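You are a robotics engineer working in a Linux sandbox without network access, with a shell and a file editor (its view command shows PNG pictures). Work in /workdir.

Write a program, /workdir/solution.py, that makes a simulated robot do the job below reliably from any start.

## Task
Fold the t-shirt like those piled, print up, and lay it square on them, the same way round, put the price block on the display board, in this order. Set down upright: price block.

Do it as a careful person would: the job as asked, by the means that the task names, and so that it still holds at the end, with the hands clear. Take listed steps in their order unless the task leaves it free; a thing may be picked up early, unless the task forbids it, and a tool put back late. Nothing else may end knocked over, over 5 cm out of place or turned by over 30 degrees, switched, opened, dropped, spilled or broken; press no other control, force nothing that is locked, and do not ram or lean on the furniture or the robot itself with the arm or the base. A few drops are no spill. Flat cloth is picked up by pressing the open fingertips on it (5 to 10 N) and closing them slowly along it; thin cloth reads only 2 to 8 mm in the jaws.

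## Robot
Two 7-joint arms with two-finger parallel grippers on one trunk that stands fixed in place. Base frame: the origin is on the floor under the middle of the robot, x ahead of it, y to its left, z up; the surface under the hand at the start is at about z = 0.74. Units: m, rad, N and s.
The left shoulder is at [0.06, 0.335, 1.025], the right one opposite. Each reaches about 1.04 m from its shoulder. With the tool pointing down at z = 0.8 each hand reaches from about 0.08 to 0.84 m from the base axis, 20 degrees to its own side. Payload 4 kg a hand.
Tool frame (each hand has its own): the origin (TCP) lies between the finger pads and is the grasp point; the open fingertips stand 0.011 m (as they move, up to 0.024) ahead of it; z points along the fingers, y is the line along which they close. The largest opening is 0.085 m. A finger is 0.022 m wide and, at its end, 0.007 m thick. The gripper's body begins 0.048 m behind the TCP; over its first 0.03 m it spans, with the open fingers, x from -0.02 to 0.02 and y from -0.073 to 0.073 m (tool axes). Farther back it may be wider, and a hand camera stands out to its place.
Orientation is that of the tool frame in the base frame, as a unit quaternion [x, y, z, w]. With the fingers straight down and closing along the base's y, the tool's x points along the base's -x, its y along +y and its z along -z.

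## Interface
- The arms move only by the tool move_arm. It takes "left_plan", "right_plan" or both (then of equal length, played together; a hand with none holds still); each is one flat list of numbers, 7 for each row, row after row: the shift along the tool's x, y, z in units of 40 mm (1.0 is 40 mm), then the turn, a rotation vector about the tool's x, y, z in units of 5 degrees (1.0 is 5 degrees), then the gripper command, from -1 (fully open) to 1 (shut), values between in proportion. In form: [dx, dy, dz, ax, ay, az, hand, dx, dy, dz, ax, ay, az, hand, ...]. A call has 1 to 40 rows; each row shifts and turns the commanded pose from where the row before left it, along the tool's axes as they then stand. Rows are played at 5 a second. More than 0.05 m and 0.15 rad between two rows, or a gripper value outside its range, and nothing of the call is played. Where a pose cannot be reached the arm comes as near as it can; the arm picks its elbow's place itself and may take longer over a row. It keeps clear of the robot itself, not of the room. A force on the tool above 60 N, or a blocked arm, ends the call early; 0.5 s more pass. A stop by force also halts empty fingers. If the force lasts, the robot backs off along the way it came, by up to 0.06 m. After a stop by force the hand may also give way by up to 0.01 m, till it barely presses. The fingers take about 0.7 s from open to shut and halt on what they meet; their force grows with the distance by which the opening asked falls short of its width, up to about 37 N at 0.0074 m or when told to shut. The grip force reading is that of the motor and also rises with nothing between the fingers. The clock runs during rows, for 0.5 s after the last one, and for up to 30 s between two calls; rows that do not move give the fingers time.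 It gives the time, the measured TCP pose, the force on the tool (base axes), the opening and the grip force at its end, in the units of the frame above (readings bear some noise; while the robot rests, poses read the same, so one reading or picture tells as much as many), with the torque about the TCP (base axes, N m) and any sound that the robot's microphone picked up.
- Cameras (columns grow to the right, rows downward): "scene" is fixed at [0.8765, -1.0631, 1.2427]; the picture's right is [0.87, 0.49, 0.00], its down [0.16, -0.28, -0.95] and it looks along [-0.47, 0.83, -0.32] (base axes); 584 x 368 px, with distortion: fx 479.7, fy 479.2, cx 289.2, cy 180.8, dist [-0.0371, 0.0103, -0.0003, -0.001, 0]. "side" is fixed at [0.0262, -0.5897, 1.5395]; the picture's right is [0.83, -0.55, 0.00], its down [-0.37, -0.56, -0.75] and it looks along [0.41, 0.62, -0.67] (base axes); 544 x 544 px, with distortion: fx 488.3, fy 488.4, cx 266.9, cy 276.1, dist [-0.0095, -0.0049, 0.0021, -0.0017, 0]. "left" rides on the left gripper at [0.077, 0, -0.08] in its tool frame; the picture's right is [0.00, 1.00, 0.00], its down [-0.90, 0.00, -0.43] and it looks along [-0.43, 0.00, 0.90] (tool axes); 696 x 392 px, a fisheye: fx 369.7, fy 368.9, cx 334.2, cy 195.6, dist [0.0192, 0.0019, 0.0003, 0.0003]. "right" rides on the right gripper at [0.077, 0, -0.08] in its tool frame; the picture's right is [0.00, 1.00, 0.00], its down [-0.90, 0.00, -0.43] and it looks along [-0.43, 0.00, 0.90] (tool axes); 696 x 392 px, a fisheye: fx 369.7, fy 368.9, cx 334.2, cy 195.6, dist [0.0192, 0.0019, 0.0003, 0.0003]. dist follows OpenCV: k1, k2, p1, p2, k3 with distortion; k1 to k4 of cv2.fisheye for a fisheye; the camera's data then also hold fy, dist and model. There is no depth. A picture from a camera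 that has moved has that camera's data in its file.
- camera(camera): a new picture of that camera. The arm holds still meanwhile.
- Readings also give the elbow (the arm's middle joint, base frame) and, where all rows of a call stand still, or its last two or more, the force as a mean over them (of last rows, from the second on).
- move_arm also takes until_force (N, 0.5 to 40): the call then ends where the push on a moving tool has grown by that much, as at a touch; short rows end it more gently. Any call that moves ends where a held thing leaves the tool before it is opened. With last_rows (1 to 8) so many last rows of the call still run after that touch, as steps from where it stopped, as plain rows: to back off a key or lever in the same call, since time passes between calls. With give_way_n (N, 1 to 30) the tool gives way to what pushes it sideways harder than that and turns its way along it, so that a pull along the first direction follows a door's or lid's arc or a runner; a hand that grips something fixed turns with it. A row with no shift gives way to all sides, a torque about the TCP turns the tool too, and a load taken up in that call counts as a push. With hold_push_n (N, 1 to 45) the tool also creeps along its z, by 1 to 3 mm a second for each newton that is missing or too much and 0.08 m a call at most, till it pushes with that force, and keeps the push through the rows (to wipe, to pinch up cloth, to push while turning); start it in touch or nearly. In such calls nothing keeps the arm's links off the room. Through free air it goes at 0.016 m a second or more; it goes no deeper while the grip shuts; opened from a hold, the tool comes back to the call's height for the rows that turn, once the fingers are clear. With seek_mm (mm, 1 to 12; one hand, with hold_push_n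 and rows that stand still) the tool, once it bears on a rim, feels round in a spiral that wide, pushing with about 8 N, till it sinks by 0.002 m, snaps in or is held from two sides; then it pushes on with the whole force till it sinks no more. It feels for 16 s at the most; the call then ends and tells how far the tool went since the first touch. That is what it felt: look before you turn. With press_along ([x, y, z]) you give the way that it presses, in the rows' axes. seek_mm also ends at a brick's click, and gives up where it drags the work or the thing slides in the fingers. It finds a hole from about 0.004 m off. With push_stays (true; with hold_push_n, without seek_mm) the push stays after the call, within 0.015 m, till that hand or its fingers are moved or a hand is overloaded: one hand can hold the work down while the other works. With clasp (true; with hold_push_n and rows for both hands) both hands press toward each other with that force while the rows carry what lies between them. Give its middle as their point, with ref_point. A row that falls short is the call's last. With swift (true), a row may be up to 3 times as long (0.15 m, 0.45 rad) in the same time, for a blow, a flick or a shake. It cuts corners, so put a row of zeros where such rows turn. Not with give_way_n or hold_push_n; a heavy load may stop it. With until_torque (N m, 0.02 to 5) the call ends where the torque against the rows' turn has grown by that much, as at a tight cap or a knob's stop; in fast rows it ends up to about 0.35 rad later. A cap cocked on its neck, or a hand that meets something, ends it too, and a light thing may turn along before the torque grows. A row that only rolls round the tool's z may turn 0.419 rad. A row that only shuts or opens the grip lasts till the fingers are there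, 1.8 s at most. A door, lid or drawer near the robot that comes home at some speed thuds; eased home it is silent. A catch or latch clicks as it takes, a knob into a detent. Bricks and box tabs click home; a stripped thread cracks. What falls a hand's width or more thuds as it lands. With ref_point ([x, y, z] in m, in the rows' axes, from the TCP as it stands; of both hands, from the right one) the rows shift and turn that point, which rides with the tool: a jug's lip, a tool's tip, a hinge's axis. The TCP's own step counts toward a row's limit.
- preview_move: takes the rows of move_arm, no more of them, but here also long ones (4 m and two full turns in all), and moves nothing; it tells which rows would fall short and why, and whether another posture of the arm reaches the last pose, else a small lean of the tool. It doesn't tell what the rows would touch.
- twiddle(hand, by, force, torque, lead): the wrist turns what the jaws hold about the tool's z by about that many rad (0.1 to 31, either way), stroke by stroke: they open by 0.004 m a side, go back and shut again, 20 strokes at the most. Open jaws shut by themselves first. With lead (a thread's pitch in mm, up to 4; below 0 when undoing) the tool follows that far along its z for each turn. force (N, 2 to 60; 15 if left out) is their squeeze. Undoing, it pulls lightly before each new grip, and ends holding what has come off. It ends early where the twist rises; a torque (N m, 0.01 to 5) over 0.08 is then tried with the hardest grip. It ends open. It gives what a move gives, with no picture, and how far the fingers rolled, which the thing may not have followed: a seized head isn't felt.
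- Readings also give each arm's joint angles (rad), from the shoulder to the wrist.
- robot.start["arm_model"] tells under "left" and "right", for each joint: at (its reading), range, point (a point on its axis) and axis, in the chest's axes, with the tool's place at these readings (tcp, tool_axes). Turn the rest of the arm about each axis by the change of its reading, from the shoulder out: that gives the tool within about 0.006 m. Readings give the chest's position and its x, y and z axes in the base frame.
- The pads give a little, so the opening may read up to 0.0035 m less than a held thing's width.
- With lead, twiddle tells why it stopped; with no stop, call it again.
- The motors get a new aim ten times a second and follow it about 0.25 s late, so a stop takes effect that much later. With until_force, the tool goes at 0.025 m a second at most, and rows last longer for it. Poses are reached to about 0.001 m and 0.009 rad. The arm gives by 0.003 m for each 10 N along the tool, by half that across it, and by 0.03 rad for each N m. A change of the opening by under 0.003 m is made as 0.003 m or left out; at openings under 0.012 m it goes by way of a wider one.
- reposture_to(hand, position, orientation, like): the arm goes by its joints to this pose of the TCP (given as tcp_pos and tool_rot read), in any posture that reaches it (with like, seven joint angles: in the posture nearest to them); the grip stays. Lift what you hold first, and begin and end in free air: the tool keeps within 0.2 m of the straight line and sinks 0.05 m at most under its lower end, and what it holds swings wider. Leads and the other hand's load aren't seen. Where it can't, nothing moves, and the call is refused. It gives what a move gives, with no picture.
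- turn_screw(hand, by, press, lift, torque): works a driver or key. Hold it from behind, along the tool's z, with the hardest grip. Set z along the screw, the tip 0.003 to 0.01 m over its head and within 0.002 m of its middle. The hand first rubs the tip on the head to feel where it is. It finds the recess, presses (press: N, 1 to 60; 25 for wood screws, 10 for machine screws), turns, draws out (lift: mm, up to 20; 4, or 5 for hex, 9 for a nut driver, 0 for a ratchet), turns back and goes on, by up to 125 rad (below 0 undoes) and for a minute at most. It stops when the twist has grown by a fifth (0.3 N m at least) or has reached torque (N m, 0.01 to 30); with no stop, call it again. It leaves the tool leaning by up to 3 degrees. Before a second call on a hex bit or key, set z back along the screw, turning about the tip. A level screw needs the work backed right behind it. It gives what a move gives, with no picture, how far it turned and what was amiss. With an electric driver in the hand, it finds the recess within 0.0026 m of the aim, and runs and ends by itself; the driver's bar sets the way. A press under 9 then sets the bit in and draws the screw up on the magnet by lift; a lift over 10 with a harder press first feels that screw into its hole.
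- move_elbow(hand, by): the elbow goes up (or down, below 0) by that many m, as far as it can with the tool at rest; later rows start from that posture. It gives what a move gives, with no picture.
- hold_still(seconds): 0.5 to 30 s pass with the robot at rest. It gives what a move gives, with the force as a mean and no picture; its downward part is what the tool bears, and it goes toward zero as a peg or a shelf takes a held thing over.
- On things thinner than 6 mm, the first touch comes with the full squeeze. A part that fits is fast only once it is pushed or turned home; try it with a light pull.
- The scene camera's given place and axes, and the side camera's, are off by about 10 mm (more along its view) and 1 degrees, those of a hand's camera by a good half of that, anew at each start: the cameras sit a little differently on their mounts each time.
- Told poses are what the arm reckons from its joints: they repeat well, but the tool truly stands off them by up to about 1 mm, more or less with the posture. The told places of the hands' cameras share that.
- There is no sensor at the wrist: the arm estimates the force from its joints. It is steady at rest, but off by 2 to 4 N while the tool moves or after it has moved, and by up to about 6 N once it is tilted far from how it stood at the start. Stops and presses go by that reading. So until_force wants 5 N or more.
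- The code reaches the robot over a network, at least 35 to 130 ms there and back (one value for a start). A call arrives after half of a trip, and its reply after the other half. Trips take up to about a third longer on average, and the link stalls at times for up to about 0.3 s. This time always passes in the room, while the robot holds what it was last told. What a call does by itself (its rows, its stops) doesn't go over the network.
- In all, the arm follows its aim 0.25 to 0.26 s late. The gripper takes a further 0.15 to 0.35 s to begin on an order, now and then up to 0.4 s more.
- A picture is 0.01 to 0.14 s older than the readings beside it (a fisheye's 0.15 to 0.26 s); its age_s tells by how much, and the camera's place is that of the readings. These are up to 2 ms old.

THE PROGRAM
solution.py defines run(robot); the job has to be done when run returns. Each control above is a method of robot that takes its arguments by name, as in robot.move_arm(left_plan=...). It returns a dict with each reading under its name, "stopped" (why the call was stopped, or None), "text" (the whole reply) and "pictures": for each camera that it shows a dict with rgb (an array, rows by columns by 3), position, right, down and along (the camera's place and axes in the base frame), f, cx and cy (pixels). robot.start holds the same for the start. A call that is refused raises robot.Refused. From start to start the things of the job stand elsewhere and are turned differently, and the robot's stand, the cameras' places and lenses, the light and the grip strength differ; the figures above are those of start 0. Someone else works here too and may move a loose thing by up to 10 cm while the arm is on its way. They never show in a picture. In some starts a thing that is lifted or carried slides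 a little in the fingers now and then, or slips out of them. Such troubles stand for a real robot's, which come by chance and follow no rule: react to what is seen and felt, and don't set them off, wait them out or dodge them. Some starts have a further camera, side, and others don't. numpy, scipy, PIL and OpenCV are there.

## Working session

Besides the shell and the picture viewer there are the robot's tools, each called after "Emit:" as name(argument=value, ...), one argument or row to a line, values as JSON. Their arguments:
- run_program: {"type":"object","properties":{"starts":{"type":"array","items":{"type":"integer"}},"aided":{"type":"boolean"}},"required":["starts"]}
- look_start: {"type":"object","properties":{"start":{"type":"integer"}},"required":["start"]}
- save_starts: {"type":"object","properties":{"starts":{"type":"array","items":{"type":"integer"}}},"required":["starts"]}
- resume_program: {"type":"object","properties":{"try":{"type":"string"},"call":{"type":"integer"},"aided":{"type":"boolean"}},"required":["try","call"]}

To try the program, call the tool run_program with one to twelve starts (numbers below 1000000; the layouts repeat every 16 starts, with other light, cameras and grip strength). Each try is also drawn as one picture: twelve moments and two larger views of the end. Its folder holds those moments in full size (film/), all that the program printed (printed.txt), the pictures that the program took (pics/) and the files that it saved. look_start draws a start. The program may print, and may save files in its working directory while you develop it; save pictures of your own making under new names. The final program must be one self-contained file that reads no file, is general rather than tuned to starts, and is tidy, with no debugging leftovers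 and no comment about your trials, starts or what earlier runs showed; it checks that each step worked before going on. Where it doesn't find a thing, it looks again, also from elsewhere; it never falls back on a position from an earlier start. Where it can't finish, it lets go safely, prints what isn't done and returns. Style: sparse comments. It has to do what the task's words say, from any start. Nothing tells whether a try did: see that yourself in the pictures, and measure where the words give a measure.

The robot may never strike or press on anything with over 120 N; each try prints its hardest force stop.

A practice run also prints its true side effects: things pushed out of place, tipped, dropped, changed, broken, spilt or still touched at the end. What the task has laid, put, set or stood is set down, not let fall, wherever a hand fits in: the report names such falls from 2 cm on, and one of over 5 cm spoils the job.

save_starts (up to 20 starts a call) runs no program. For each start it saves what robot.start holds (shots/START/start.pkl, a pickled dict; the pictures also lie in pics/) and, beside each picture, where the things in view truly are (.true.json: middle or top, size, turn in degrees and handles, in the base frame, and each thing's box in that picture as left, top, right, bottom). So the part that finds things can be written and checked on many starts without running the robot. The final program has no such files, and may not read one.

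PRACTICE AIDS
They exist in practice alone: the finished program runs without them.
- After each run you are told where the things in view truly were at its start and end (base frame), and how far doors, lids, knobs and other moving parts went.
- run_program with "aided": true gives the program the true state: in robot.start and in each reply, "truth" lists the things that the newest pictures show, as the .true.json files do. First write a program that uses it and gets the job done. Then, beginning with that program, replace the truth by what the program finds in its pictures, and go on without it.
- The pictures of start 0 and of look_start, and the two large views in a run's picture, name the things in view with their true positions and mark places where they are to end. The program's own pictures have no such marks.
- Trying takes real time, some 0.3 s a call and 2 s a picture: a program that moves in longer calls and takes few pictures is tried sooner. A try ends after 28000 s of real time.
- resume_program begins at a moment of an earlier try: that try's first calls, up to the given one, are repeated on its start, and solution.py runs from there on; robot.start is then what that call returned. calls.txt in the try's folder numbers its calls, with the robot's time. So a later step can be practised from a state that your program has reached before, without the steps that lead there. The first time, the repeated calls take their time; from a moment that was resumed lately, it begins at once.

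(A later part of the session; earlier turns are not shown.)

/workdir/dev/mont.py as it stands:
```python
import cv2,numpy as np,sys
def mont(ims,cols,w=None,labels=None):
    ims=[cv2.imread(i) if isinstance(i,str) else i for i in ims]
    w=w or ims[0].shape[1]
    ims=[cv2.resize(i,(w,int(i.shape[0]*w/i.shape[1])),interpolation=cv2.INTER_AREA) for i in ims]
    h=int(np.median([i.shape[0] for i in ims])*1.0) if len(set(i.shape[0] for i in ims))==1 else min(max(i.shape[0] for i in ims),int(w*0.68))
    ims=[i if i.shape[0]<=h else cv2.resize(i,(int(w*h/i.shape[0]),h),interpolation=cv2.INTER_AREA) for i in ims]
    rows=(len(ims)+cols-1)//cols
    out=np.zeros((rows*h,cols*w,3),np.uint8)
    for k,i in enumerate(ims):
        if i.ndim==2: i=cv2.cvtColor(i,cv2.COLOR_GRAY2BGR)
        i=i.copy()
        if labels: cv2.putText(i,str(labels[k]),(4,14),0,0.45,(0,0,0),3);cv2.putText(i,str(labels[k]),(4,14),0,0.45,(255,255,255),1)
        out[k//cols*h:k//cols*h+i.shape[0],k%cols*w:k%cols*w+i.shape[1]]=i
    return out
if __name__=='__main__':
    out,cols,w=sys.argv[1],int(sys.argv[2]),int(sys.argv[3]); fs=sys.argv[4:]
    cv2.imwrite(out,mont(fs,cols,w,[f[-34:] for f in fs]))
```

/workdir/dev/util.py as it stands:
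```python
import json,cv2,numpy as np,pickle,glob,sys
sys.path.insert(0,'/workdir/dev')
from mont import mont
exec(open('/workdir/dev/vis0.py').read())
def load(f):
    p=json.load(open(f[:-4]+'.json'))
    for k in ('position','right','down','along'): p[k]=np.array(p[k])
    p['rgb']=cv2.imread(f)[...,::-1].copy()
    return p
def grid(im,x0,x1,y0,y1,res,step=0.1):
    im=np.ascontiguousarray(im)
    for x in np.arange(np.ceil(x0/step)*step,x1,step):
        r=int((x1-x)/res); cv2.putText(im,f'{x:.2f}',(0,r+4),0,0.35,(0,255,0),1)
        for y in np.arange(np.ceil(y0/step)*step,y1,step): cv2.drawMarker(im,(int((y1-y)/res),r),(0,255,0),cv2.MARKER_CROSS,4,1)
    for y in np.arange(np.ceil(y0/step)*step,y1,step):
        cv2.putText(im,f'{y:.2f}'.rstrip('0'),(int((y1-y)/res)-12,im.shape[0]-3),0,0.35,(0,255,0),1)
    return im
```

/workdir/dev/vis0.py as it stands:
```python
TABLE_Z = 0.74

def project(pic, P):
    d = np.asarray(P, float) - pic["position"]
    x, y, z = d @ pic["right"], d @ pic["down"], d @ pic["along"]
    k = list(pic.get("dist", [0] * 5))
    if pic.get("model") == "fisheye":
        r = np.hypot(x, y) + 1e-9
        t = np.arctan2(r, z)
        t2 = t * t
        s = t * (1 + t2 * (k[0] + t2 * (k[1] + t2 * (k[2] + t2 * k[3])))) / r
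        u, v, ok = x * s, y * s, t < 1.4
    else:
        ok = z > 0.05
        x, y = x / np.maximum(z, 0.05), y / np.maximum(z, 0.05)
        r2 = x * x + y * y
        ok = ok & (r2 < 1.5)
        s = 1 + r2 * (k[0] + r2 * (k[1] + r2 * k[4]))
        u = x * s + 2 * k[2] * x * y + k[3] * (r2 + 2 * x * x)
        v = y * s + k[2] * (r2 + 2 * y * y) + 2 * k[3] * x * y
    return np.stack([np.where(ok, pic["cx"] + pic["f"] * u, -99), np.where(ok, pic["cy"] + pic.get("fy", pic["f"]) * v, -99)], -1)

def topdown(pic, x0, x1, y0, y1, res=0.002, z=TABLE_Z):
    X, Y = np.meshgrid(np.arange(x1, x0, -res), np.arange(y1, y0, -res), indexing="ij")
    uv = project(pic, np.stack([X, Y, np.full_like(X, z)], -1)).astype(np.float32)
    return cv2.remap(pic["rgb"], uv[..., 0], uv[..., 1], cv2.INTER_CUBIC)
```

```bash
cd /workdir; python3 dev/tops.py 005 0 200; grep -H '!!' runs/005*/log.txt | cut -c6-230; tail -qn1 runs/005*/log.txt | cut -c1-40
```

```text
005_start1/log.txt:   !! ['left hand out of reach, approached as far as the arm can: row 9 (row 9: joint 7 at its end (1 is at the shoulder); short by 0.011 m and 0.105 rad)'] [0.876, 1.943, 2.522, 0.4, -1.463, 0.389, -3.011]
005_start1/log.txt:   !! ['left hand out of reach, approached as far as the arm can: row 1 (row 1: joint 7 at its end (1 is at the shoulder); short by 0.008 m and 0.122 rad)'] [0.881, 1.958, 2.525, 0.431, -1.457, 0.372, -3.02
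005_start14/log.txt:   !! ['left hand out of reach, approached as far as the arm can: row 5 (row 5: the arm would meet the other arm; short by 0.015 m and 0.0 rad)', 'right hand out of reach, approached as far as the arm can:
005_start14/log.txt:   !! ['left hand out of reach, approached as far as the arm can: row 1 (row 1: the arm would meet the other arm; short by 0.011 m and 0.0 rad)', 'right hand out of reach, approached as far as the arm can:
005_start14/log.txt:   !! ['left hand out of reach, approached as far as the arm can: row 1 (row 1: the arm would meet the other arm; short by 0.005 m and 0.0 rad)', 'right hand out of reach, approached as far as the arm can:
005_start14/log.txt:   !! ['left hand out of reach, approached as far as the arm can: row 4 (row 4: the arm would meet the other arm; short by 0.025 m and 0.0 rad)', 'stops so far: 1'] [-0.002, 0.475, 0.014, 1.841, -0.215, 0.
005_start14/log.txt:   !! ['stops so far: 1'] [-0.475, 0.386, 0.108, 1.662, -0.201, 1.199, 0.661] [1.426, 0.614, 0.824, 0.873, -0.134, 1.492, -0.785]
005_start14/log.txt:   !! ['stops so far: 1'] [0.627, 1.159, 0.202, 0.503, 0.086, 1.342, -0.534] [0.894, 0.571, 0.524, 1.799, -0.586, 0.836, -0.089]
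005_start14/log.txt:   !! ['stops so far: 1'] [0.625, 1.281, 0.199, 0.548, 0.08, 1.208, -0.564] [0.801, 0.75, 0.394, 1.871, -0.771, 0.604, 0.099]
005_start14/log.txt:   !! ['right hand out of reach, approached as far as the arm can: row 6 (row 6: the arm would meet the other arm; short by 0.02 m and 0.052 rad)', 'stops so far: 1'] [0.286, 1.011, -0.119, 1.059, 0.0, 0.7
005_start14/log.txt:   !! ['stops so far: 1'] [0.138, 0.911, -0.286, 1.054, 0.143, 0.922, -0.312] [1.141, 0.904, 0.597, 1.004, -0.354, 1.429, -0.695]
005_start14/log.txt:   !! ['stops so far: 1'] [-0.801, 0.41, -0.353, 1.66, -0.021, 1.169, 0.475] [1.401, 0.607, 0.761, 0.866, -0.096, 1.491, -0.81]
005_start17/log.txt:   !! ['left hand out of reach, approached as far as the arm can: row 6 (row 6: joint 4 at its end (1 is at the shoulder); short by 0.012 m and 0.035 rad)'] [0.922, 1.745, 2.162, 0.044, -0.614, 0.84, -1.78
005_start17/log.txt:   !! ['left hand out of reach, approached as far as the arm can: row 1 (row 1: joint 4 at its end (1 is at the shoulder); short by 0.019 m and 0.017 rad)'] [0.915, 1.745, 2.164, 0.03, -0.611, 0.841, -1.79
005_start17/log.txt:   !! ['left hand out of reach, approached as far as the arm can: row 1 (row 1: joint 4 at its end (1 is at the shoulder); short by 0.037 m and 0.035 rad)'] [0.915, 1.758, 2.171, 0.03, -0.599, 0.841, -1.81
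005_start17/log.txt:   !! ['left hand out of reach, approached as far as the arm can: row 2 (row 2: joint 4 at its end (1 is at the shoulder); short by 0.011 m and 0.0 rad)'] [0.92, 1.77, 2.182, 0.042, -0.565, 0.826, -1.866] 
005_start7/log.txt:   !! ['right hand out of reach, approached as far as the arm can: row 1 (row 1: joint 4 at its end (1 is at the shoulder); short by 0.026 m and 0.0 rad)'] [1.424, 0.719, 0.967, 1.997, -1.005, 0.784, -0.405
005_start7/log.txt:   !! ['left hand out of reach, approached as far as the arm can: row 23 (row 23: the arm would meet the other arm; short by 0.004 m and 0.017 rad)', 'stopped in row 24 (left hand): the held thing left the 
005_start7/log.txt:   !! ['left hand out of reach, approached as far as the arm can: row 7 (row 7: the arm would meet the other arm; short by 0.062 m and 0.052 rad)'] [0.916, 0.951, -0.609, 1.063, 0.424, 1.11, -1.061] [-2.986
005_start7/log.txt:   !! ['left hand out of reach, approached as far as the arm can: row 1 (row 1: the arm would meet the other arm; short by 0.034 m and 0.017 rad)'] [0.925, 0.96, -0.606, 1.052, 0.426, 1.11, -1.063] [-3.028,
005_start7/log.txt:   !! ['left hand out of reach, approached as far as the arm can: row 5 (row 5: the arm would meet the other arm; short by 0.034 m and 0.017 rad)'] [0.637, 0.782, -0.702, 1.351, 0.374, 0.969, -0.901] [-2.70
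005_start7/log.txt:   !! ['left hand out of reach, approached as far as the arm can: row 4 (row 4: the arm would meet the other arm; short by 0.025 m and 0.0 rad)'] [0.719, 0.803, -0.686, 1.246, 0.372, 1.035, -0.93] [-2.738, 
005_start9/log.txt:   !! ['left hand out of reach, approached as far as the arm can: row 3 (row 3: joint 4 at its end (1 is at the shoulder); short by 0.016 m and 0.0 rad)'] [0.768, 1.843, 1.707, 0.037, -0.023, 0.841, -1.766]
end t=74.0 real=422 | l e=[-0.3, -0.2, -
end t=71.6 real=430 | l e=[0.6, 0.4, -0.
end t=72.9 real=406 | l e=[0.2, 0.5, 0.1
end t=62.2 real=351 | l e=[-1.7, -0.0, -
end t=90.2 real=491 | l e=[1.2, -0.1, -0
end t=91.7 real=441 | l e=[0.5, -0.6, 1.
end t=91.7 real=436 | l e=[0.5, -0.1, 1.
end t=91.3 real=490 | l e=[-1.0, -1.5, -
end t=74.4 real=346 | l e=[-0.8, 0.1, 1.
end t=93.7 real=497 | l e=[0.0, 0.0, 0.0
```

View /tmp/m1.jpg

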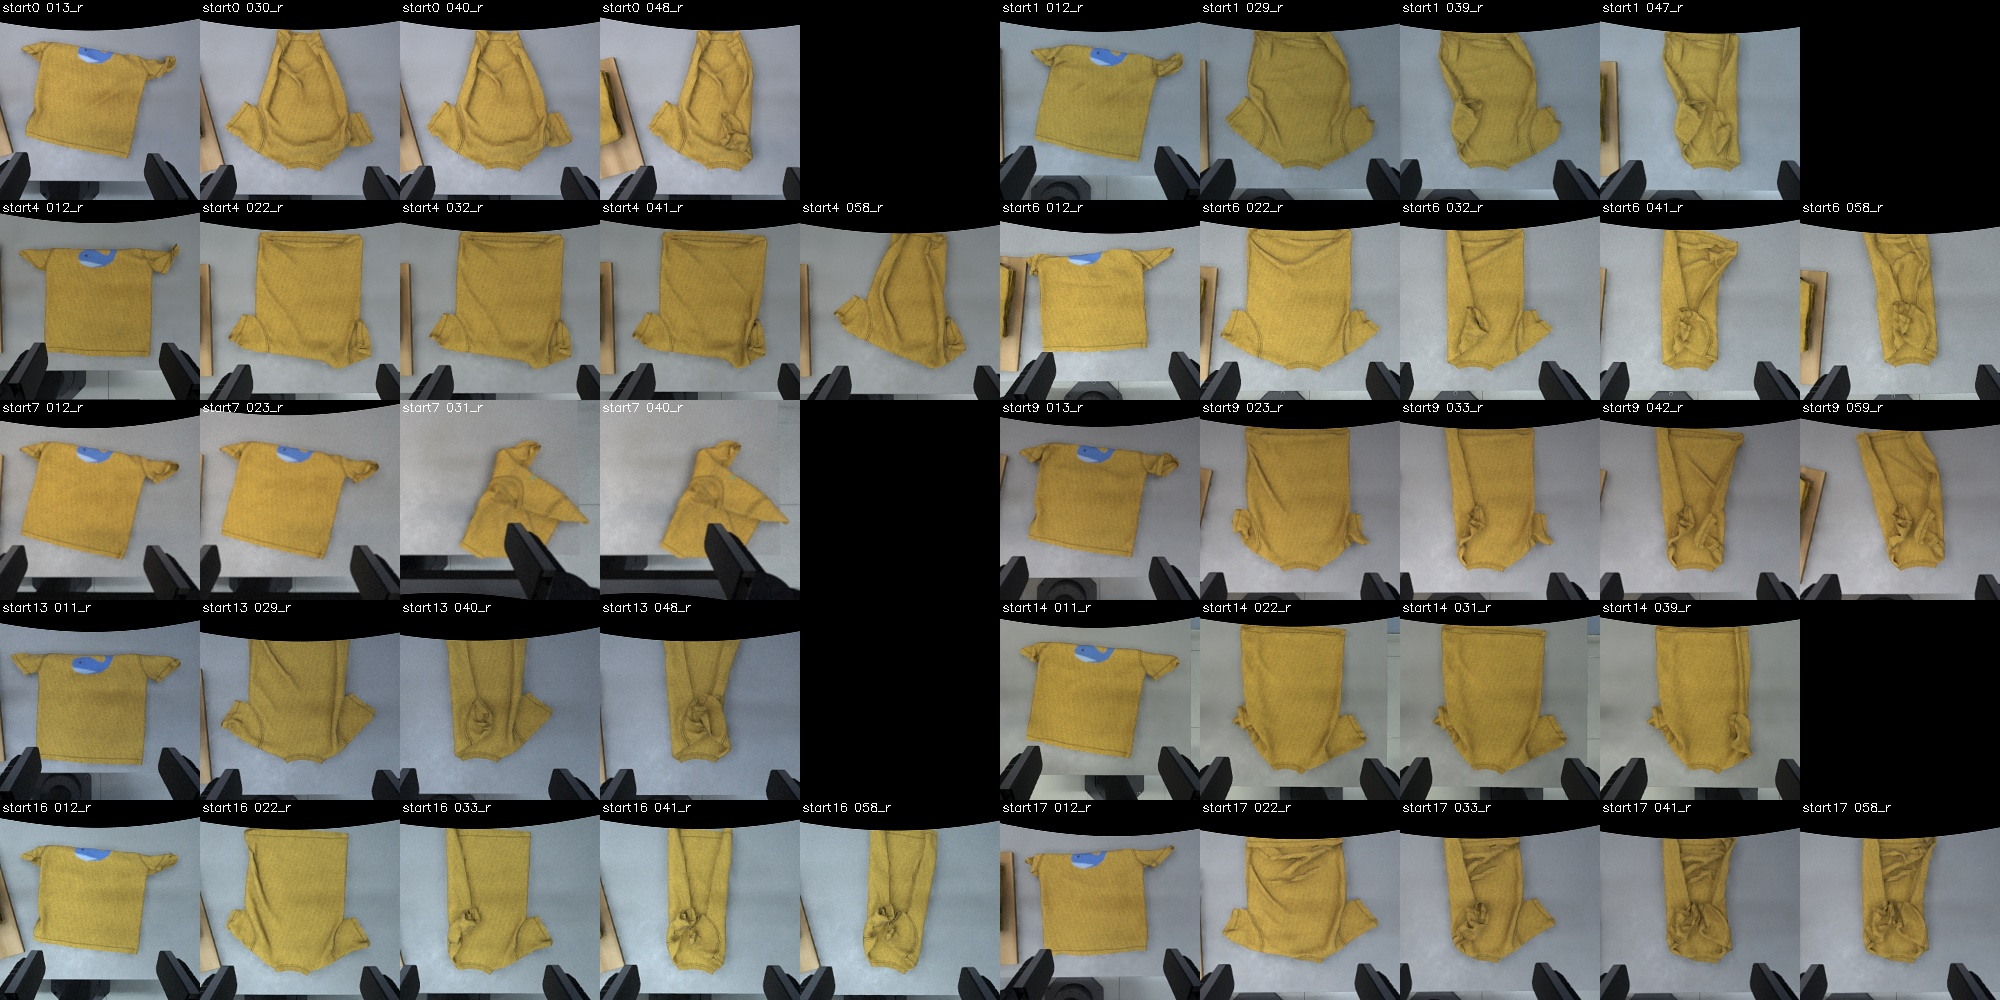

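```bash
cd /workdir; cat > /tmp/a.py <<'E'
import sys; sys.path.insert(0,'/workdir/dev')
from util import *
ims=[]
for f,c in (('005_start6/pics/022_right',(0.76,-0.13)),('005_start16/pics/022_right',(0.57,-0.135)),('005_start16/pics/041_right',(0.57,-0.135)),('005_start16/pics/012_right',(0.5,-0.135)),('005_start13/pics/048_right',(0.68,-0.24)),('005_start14/pics/022_right',(0.55,0.15))):
    box=(c[0]-0.27,c[0]+0.27,c[1]-0.3,c[1]+0.3,0.001)
    ims.append(grid(topdown(load('runs/'+f+'.png'),*box,0.744)[...,::-1],*box,0.05))
cv2.imwrite('/tmp/m1.jpg',mont(ims,3))
E
python3 /tmp/a.py; python3 dev/mont.py /tmp/m2.jpg 4 500 runs/005_start{16,13}/pics/0[1-9]*_s*.png; cut -c1-170 runs/005_start16/log.txt
```

```text
pinch t=6.9 real=33 | l e=[0.2, -0.3, 1.6] w=6.0 ff=16.4 F=[1.7, -0.6, 2.0] | r e=[0.0, -0.3, 0.6] w=40.0 ff=0.1 F=[0.3, -2.9, 0.0]
   truth [[0.437, -0.366, 0.742], [0.5, -0.346, 0.742], [0.606, -0.399, 0.741], [0.456, -0.165, 0.869]] [0.591, -0.247, 0.742] 0.28 0.881
pinch t=11.4 real=102 | l e=[0.0, -0.6, 0.1] w=4.8 ff=35.7 F=[0.1, -0.3, -1.5] | r e=[1.8, -0.5, 2.3] w=2.7 ff=35.4 F=[2.3, -0.5, 4.5]
laid t=18.4 real=190 | l e=[-1.8, -4.7, 1.2] w=4.4 ff=36.1 F=[-1.2, -5.7, -0.5] | r e=[0.3, 4.4, 1.1] w=2.7 ff=35.6 F=[0.7, 3.3, 0.0]
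   truth [[0.412, 0.062, 0.743], [0.365, -0.248, 0.752], [0.654, -0.365, 0.742], [0.668, 0.077, 0.75]] [0.579, -0.141, 0.742] 0.68 0.779
pinch t=27.9 real=226 | l e=[1.9, -1.2, 1.3] w=3.2 ff=36.0 F=[-0.1, -0.1, 2.9] | r e=[1.9, -0.5, 0.6] w=2.4 ff=35.8 F=[0.8, -0.9, 4.4]
hang t=32.3 real=260 | l e=[0.7, -0.2, -0.3] w=3.2 ff=35.8 F=[0.8, -0.6, -1.3] | r e=[1.0, 0.6, -0.3] w=2.4 ff=35.8 F=[0.4, -1.3, -1.6]
   truth [[0.295, 0.017, 1.218], [0.295, -0.286, 1.227], [0.315, -0.305, 0.872], [0.341, 0.033, 0.916]] [0.322, -0.129, 0.811] 0.2 1.238
laid t=37.0 real=295 | l e=[-0.1, -0.0, -0.7] w=3.2 ff=35.2 F=[-1.3, -0.7, 0.3] | r e=[0.9, 0.7, 0.8] w=2.4 ff=35.7 F=[-0.1, -0.5, -1.3]
   truth [[0.772, 0.017, 0.757], [0.773, -0.291, 0.748], [0.433, -0.354, 0.75], [0.503, 0.066, 0.751]] [0.359, -0.127, 0.744] 0.89 0.772
pinch t=47.8 real=324 | l e=[2.0, -0.8, 3.1] w=3.6 ff=36.1 F=[0.3, 0.7, 5.2] | r e=[1.2, -0.8, 0.3] w=39.6 ff=0.1 F=[-0.5, -1.2, 0.9]
folded t=50.6 real=350 | l e=[0.4, -0.5, 0.4] w=3.6 ff=35.9 F=[-0.6, 0.5, -0.6] | r e=[1.3, -0.7, 0.2] w=39.6 ff=0.1 F=[-0.1, -2.5, 1.3]
   truth [[0.784, -0.051, 0.751], [0.774, -0.291, 0.748], [0.433, -0.354, 0.75], [0.524, -0.101, 0.763]] [0.36, -0.125, 0.743] 0.72 0.797
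   truth [[0.784, -0.05, 0.75], [0.774, -0.291, 0.748], [0.433, -0.354, 0.75], [0.531, -0.103, 0.764]] [0.36, -0.125, 0.743] 0.72 0.792
pinch t=60.2 real=388 | l e=[0.6, -0.1, -1.0] w=40.4 ff=0.1 F=[-0.6, 0.1, -1.3] | r e=[1.0, -2.0, 2.3] w=2.0 ff=36.0 F=[0.6, 0.1, 5.3]
folded t=62.7 real=408 | l e=[0.6, 0.2, -0.9] w=40.4 ff=0.0 F=[-0.3, 0.6, -1.2] | r e=[0.5, -1.3, 0.1] w=2.0 ff=35.9 F=[-2.3, -2.1, 1.3]
   truth [[0.785, -0.054, 0.75], [0.771, -0.217, 0.747], [0.453, -0.13, 0.774], [0.531, -0.102, 0.764]] [0.359, -0.127, 0.743] 0.5 0.792
   truth [[0.785, -0.054, 0.749], [0.771, -0.218, 0.747], [0.46, -0.117, 0.783], [0.532, -0.092, 0.764]] [0.36, -0.127, 0.744] 0.51 0.793
pinch t=71.6 real=438 | l e=[0.4, -0.1, -0.9] w=40.4 ff=0.0 F=[-0.6, 0.2, -1.3] | r e=[2.0, 1.3, 2.7] w=3.6 ff=35.8 F=[1.4, -2.9, 4.5]
folded t=73.4 real=451 | l e=[0.4, -0.1, -0.9] w=40.4 ff=0.0 F=[0.2, 0.5, -0.6] | r e=[1.3, 0.7, 0.2] w=3.6 ff=35.5 F=[0.9, -0.5, 0.2]
   truth [[0.805, -0.108, 0.745], [0.77, -0.238, 0.767], [0.476, -0.123, 0.782], [0.546, -0.105, 0.764]] [0.369, -0.118, 0.744] 0.52 0.793
pinch t=82.2 real=474 | l e=[0.5, -0.4, 0.3] w=0.0 ff=25.7 F=[1.3, 0.6, 3.4] | r e=[0.7, 0.6, 0.1] w=40.8 ff=0.1 F=[-0.5, -0.7, -0.4]
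folded t=83.9 real=481 | l e=[1.2, 0.2, -0.8] w=0.0 ff=25.7 F=[-0.4, -0.3, -1.2] | r e=[0.7, 0.6, 0.0] w=40.8 ff=0.0 F=[-0.6, -0.6, -0.3]
   truth [[0.801, -0.1, 0.744], [0.773, -0.23, 0.756], [0.476, -0.124, 0.782], [0.548, -0.102, 0.764]] [0.369, -0.118, 0.744] 0.53 0.793
   truth [[0.801, -0.1, 0.744], [0.773, -0.23, 0.756], [0.476, -0.124, 0.782], [0.548, -0.102, 0.764]] [0.369, -0.118, 0.744] 0.53 0.793
   truth [[0.801, -0.1, 0.744], [0.773, -0.23, 0.756], [0.476, -0.124, 0.782], [0.548, -0.102, 0.764]] [0.369, -0.118, 0.744] 0.53 0.793
end t=90.2 real=491 | l e=[1.2, -0.1, -0.6] w=40.8 ff=0.1 F=[0.3, 0.5, 1.0] | r e=[0.6, 0.5, -0.3] w=85.3 ff=0.0 F=[-0.1, -1.3, 0.2]
```

View /tmp/m1.jpg

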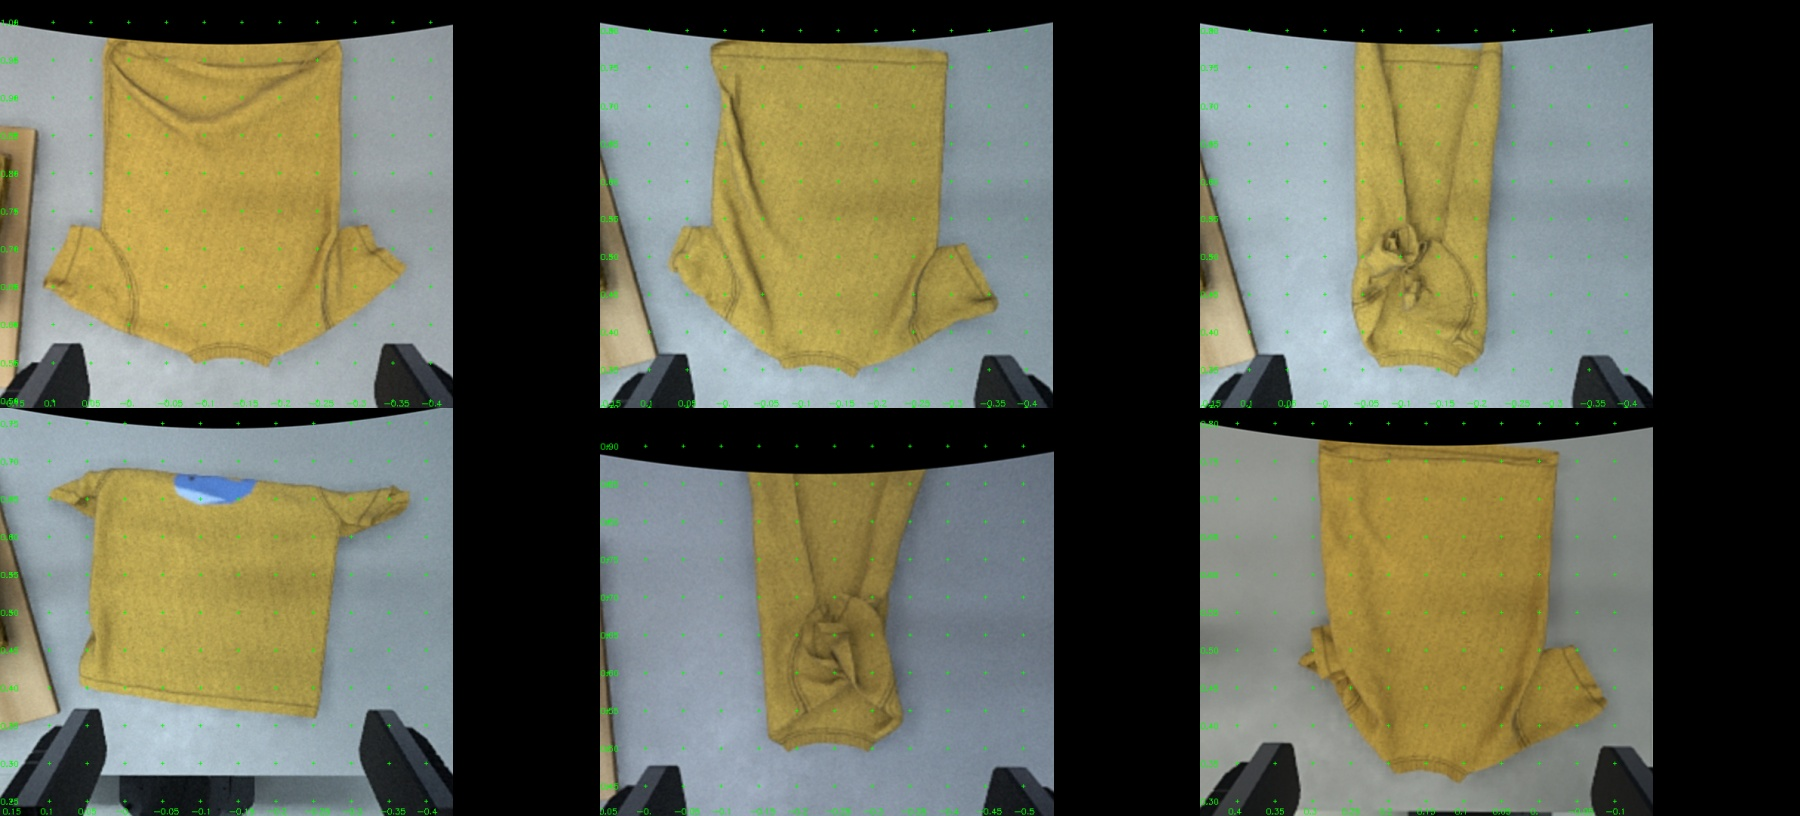

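View /tmp/m2.jpg

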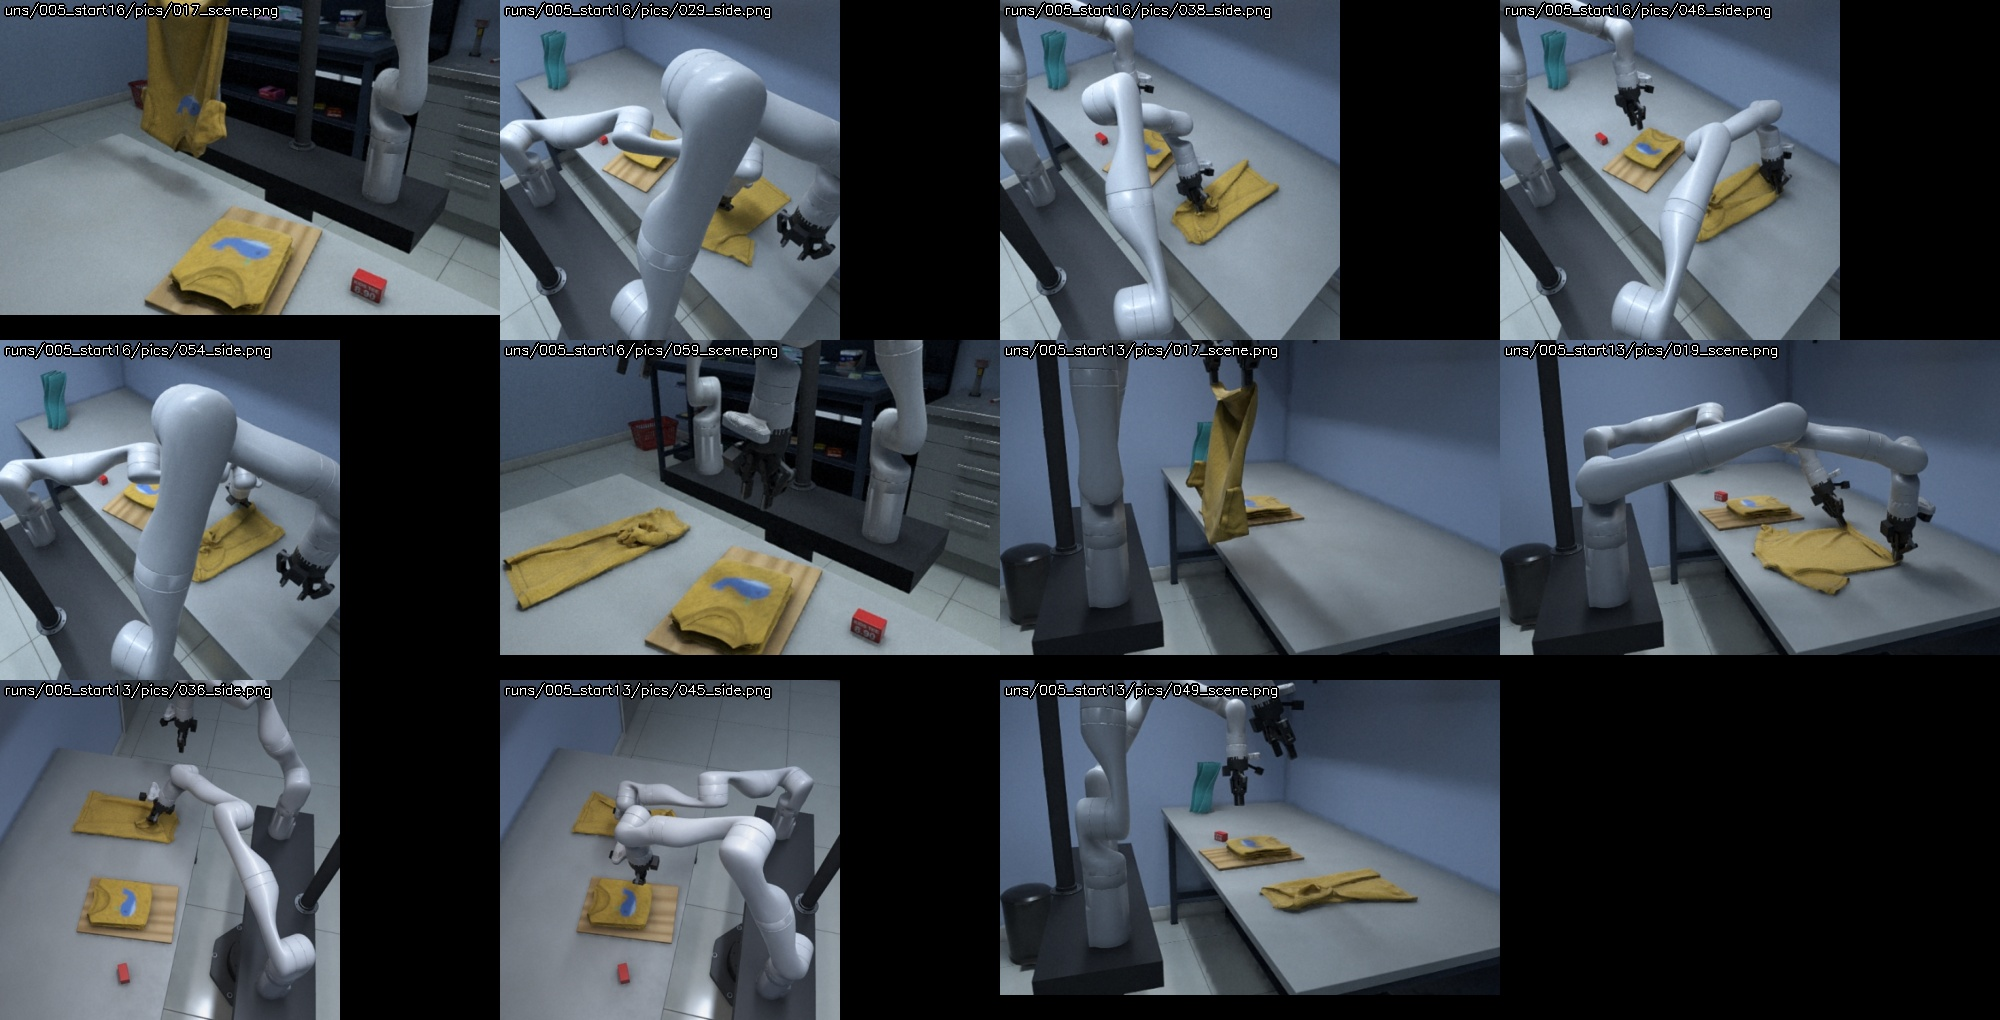

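```bash
cd /workdir; cat > /tmp/a.py <<'E'
import sys; sys.path.insert(0,'/workdir/dev')
from util import *
ims=[]
for f,c in (('004_start4/pics/016_right',(0.5,-0.41)),('004_start14/pics/016_right',(0.5,0.19))):
    box=(c[0]-0.2,c[0]+0.2,c[1]-0.3,c[1]+0.3,0.001)
    ims.append(grid(topdown(load('runs/'+f+'.png'),*box,0.746)[...,::-1],*box,0.05))
ims.append(cv2.imread('runs/002_start0/pics/002_right.png')[0:300,120:570])
for s in (0,1,4,6,9,13):
    ims.append(cv2.imread(sorted(glob.glob(f'runs/005_start{s}/pics/*_right.png'))[1])[60:392,0:500])
cv2.imwrite('/tmp/m1.jpg',mont(ims,3,600))
E
python3 /tmp/a.py
```

```text
(no output)
```

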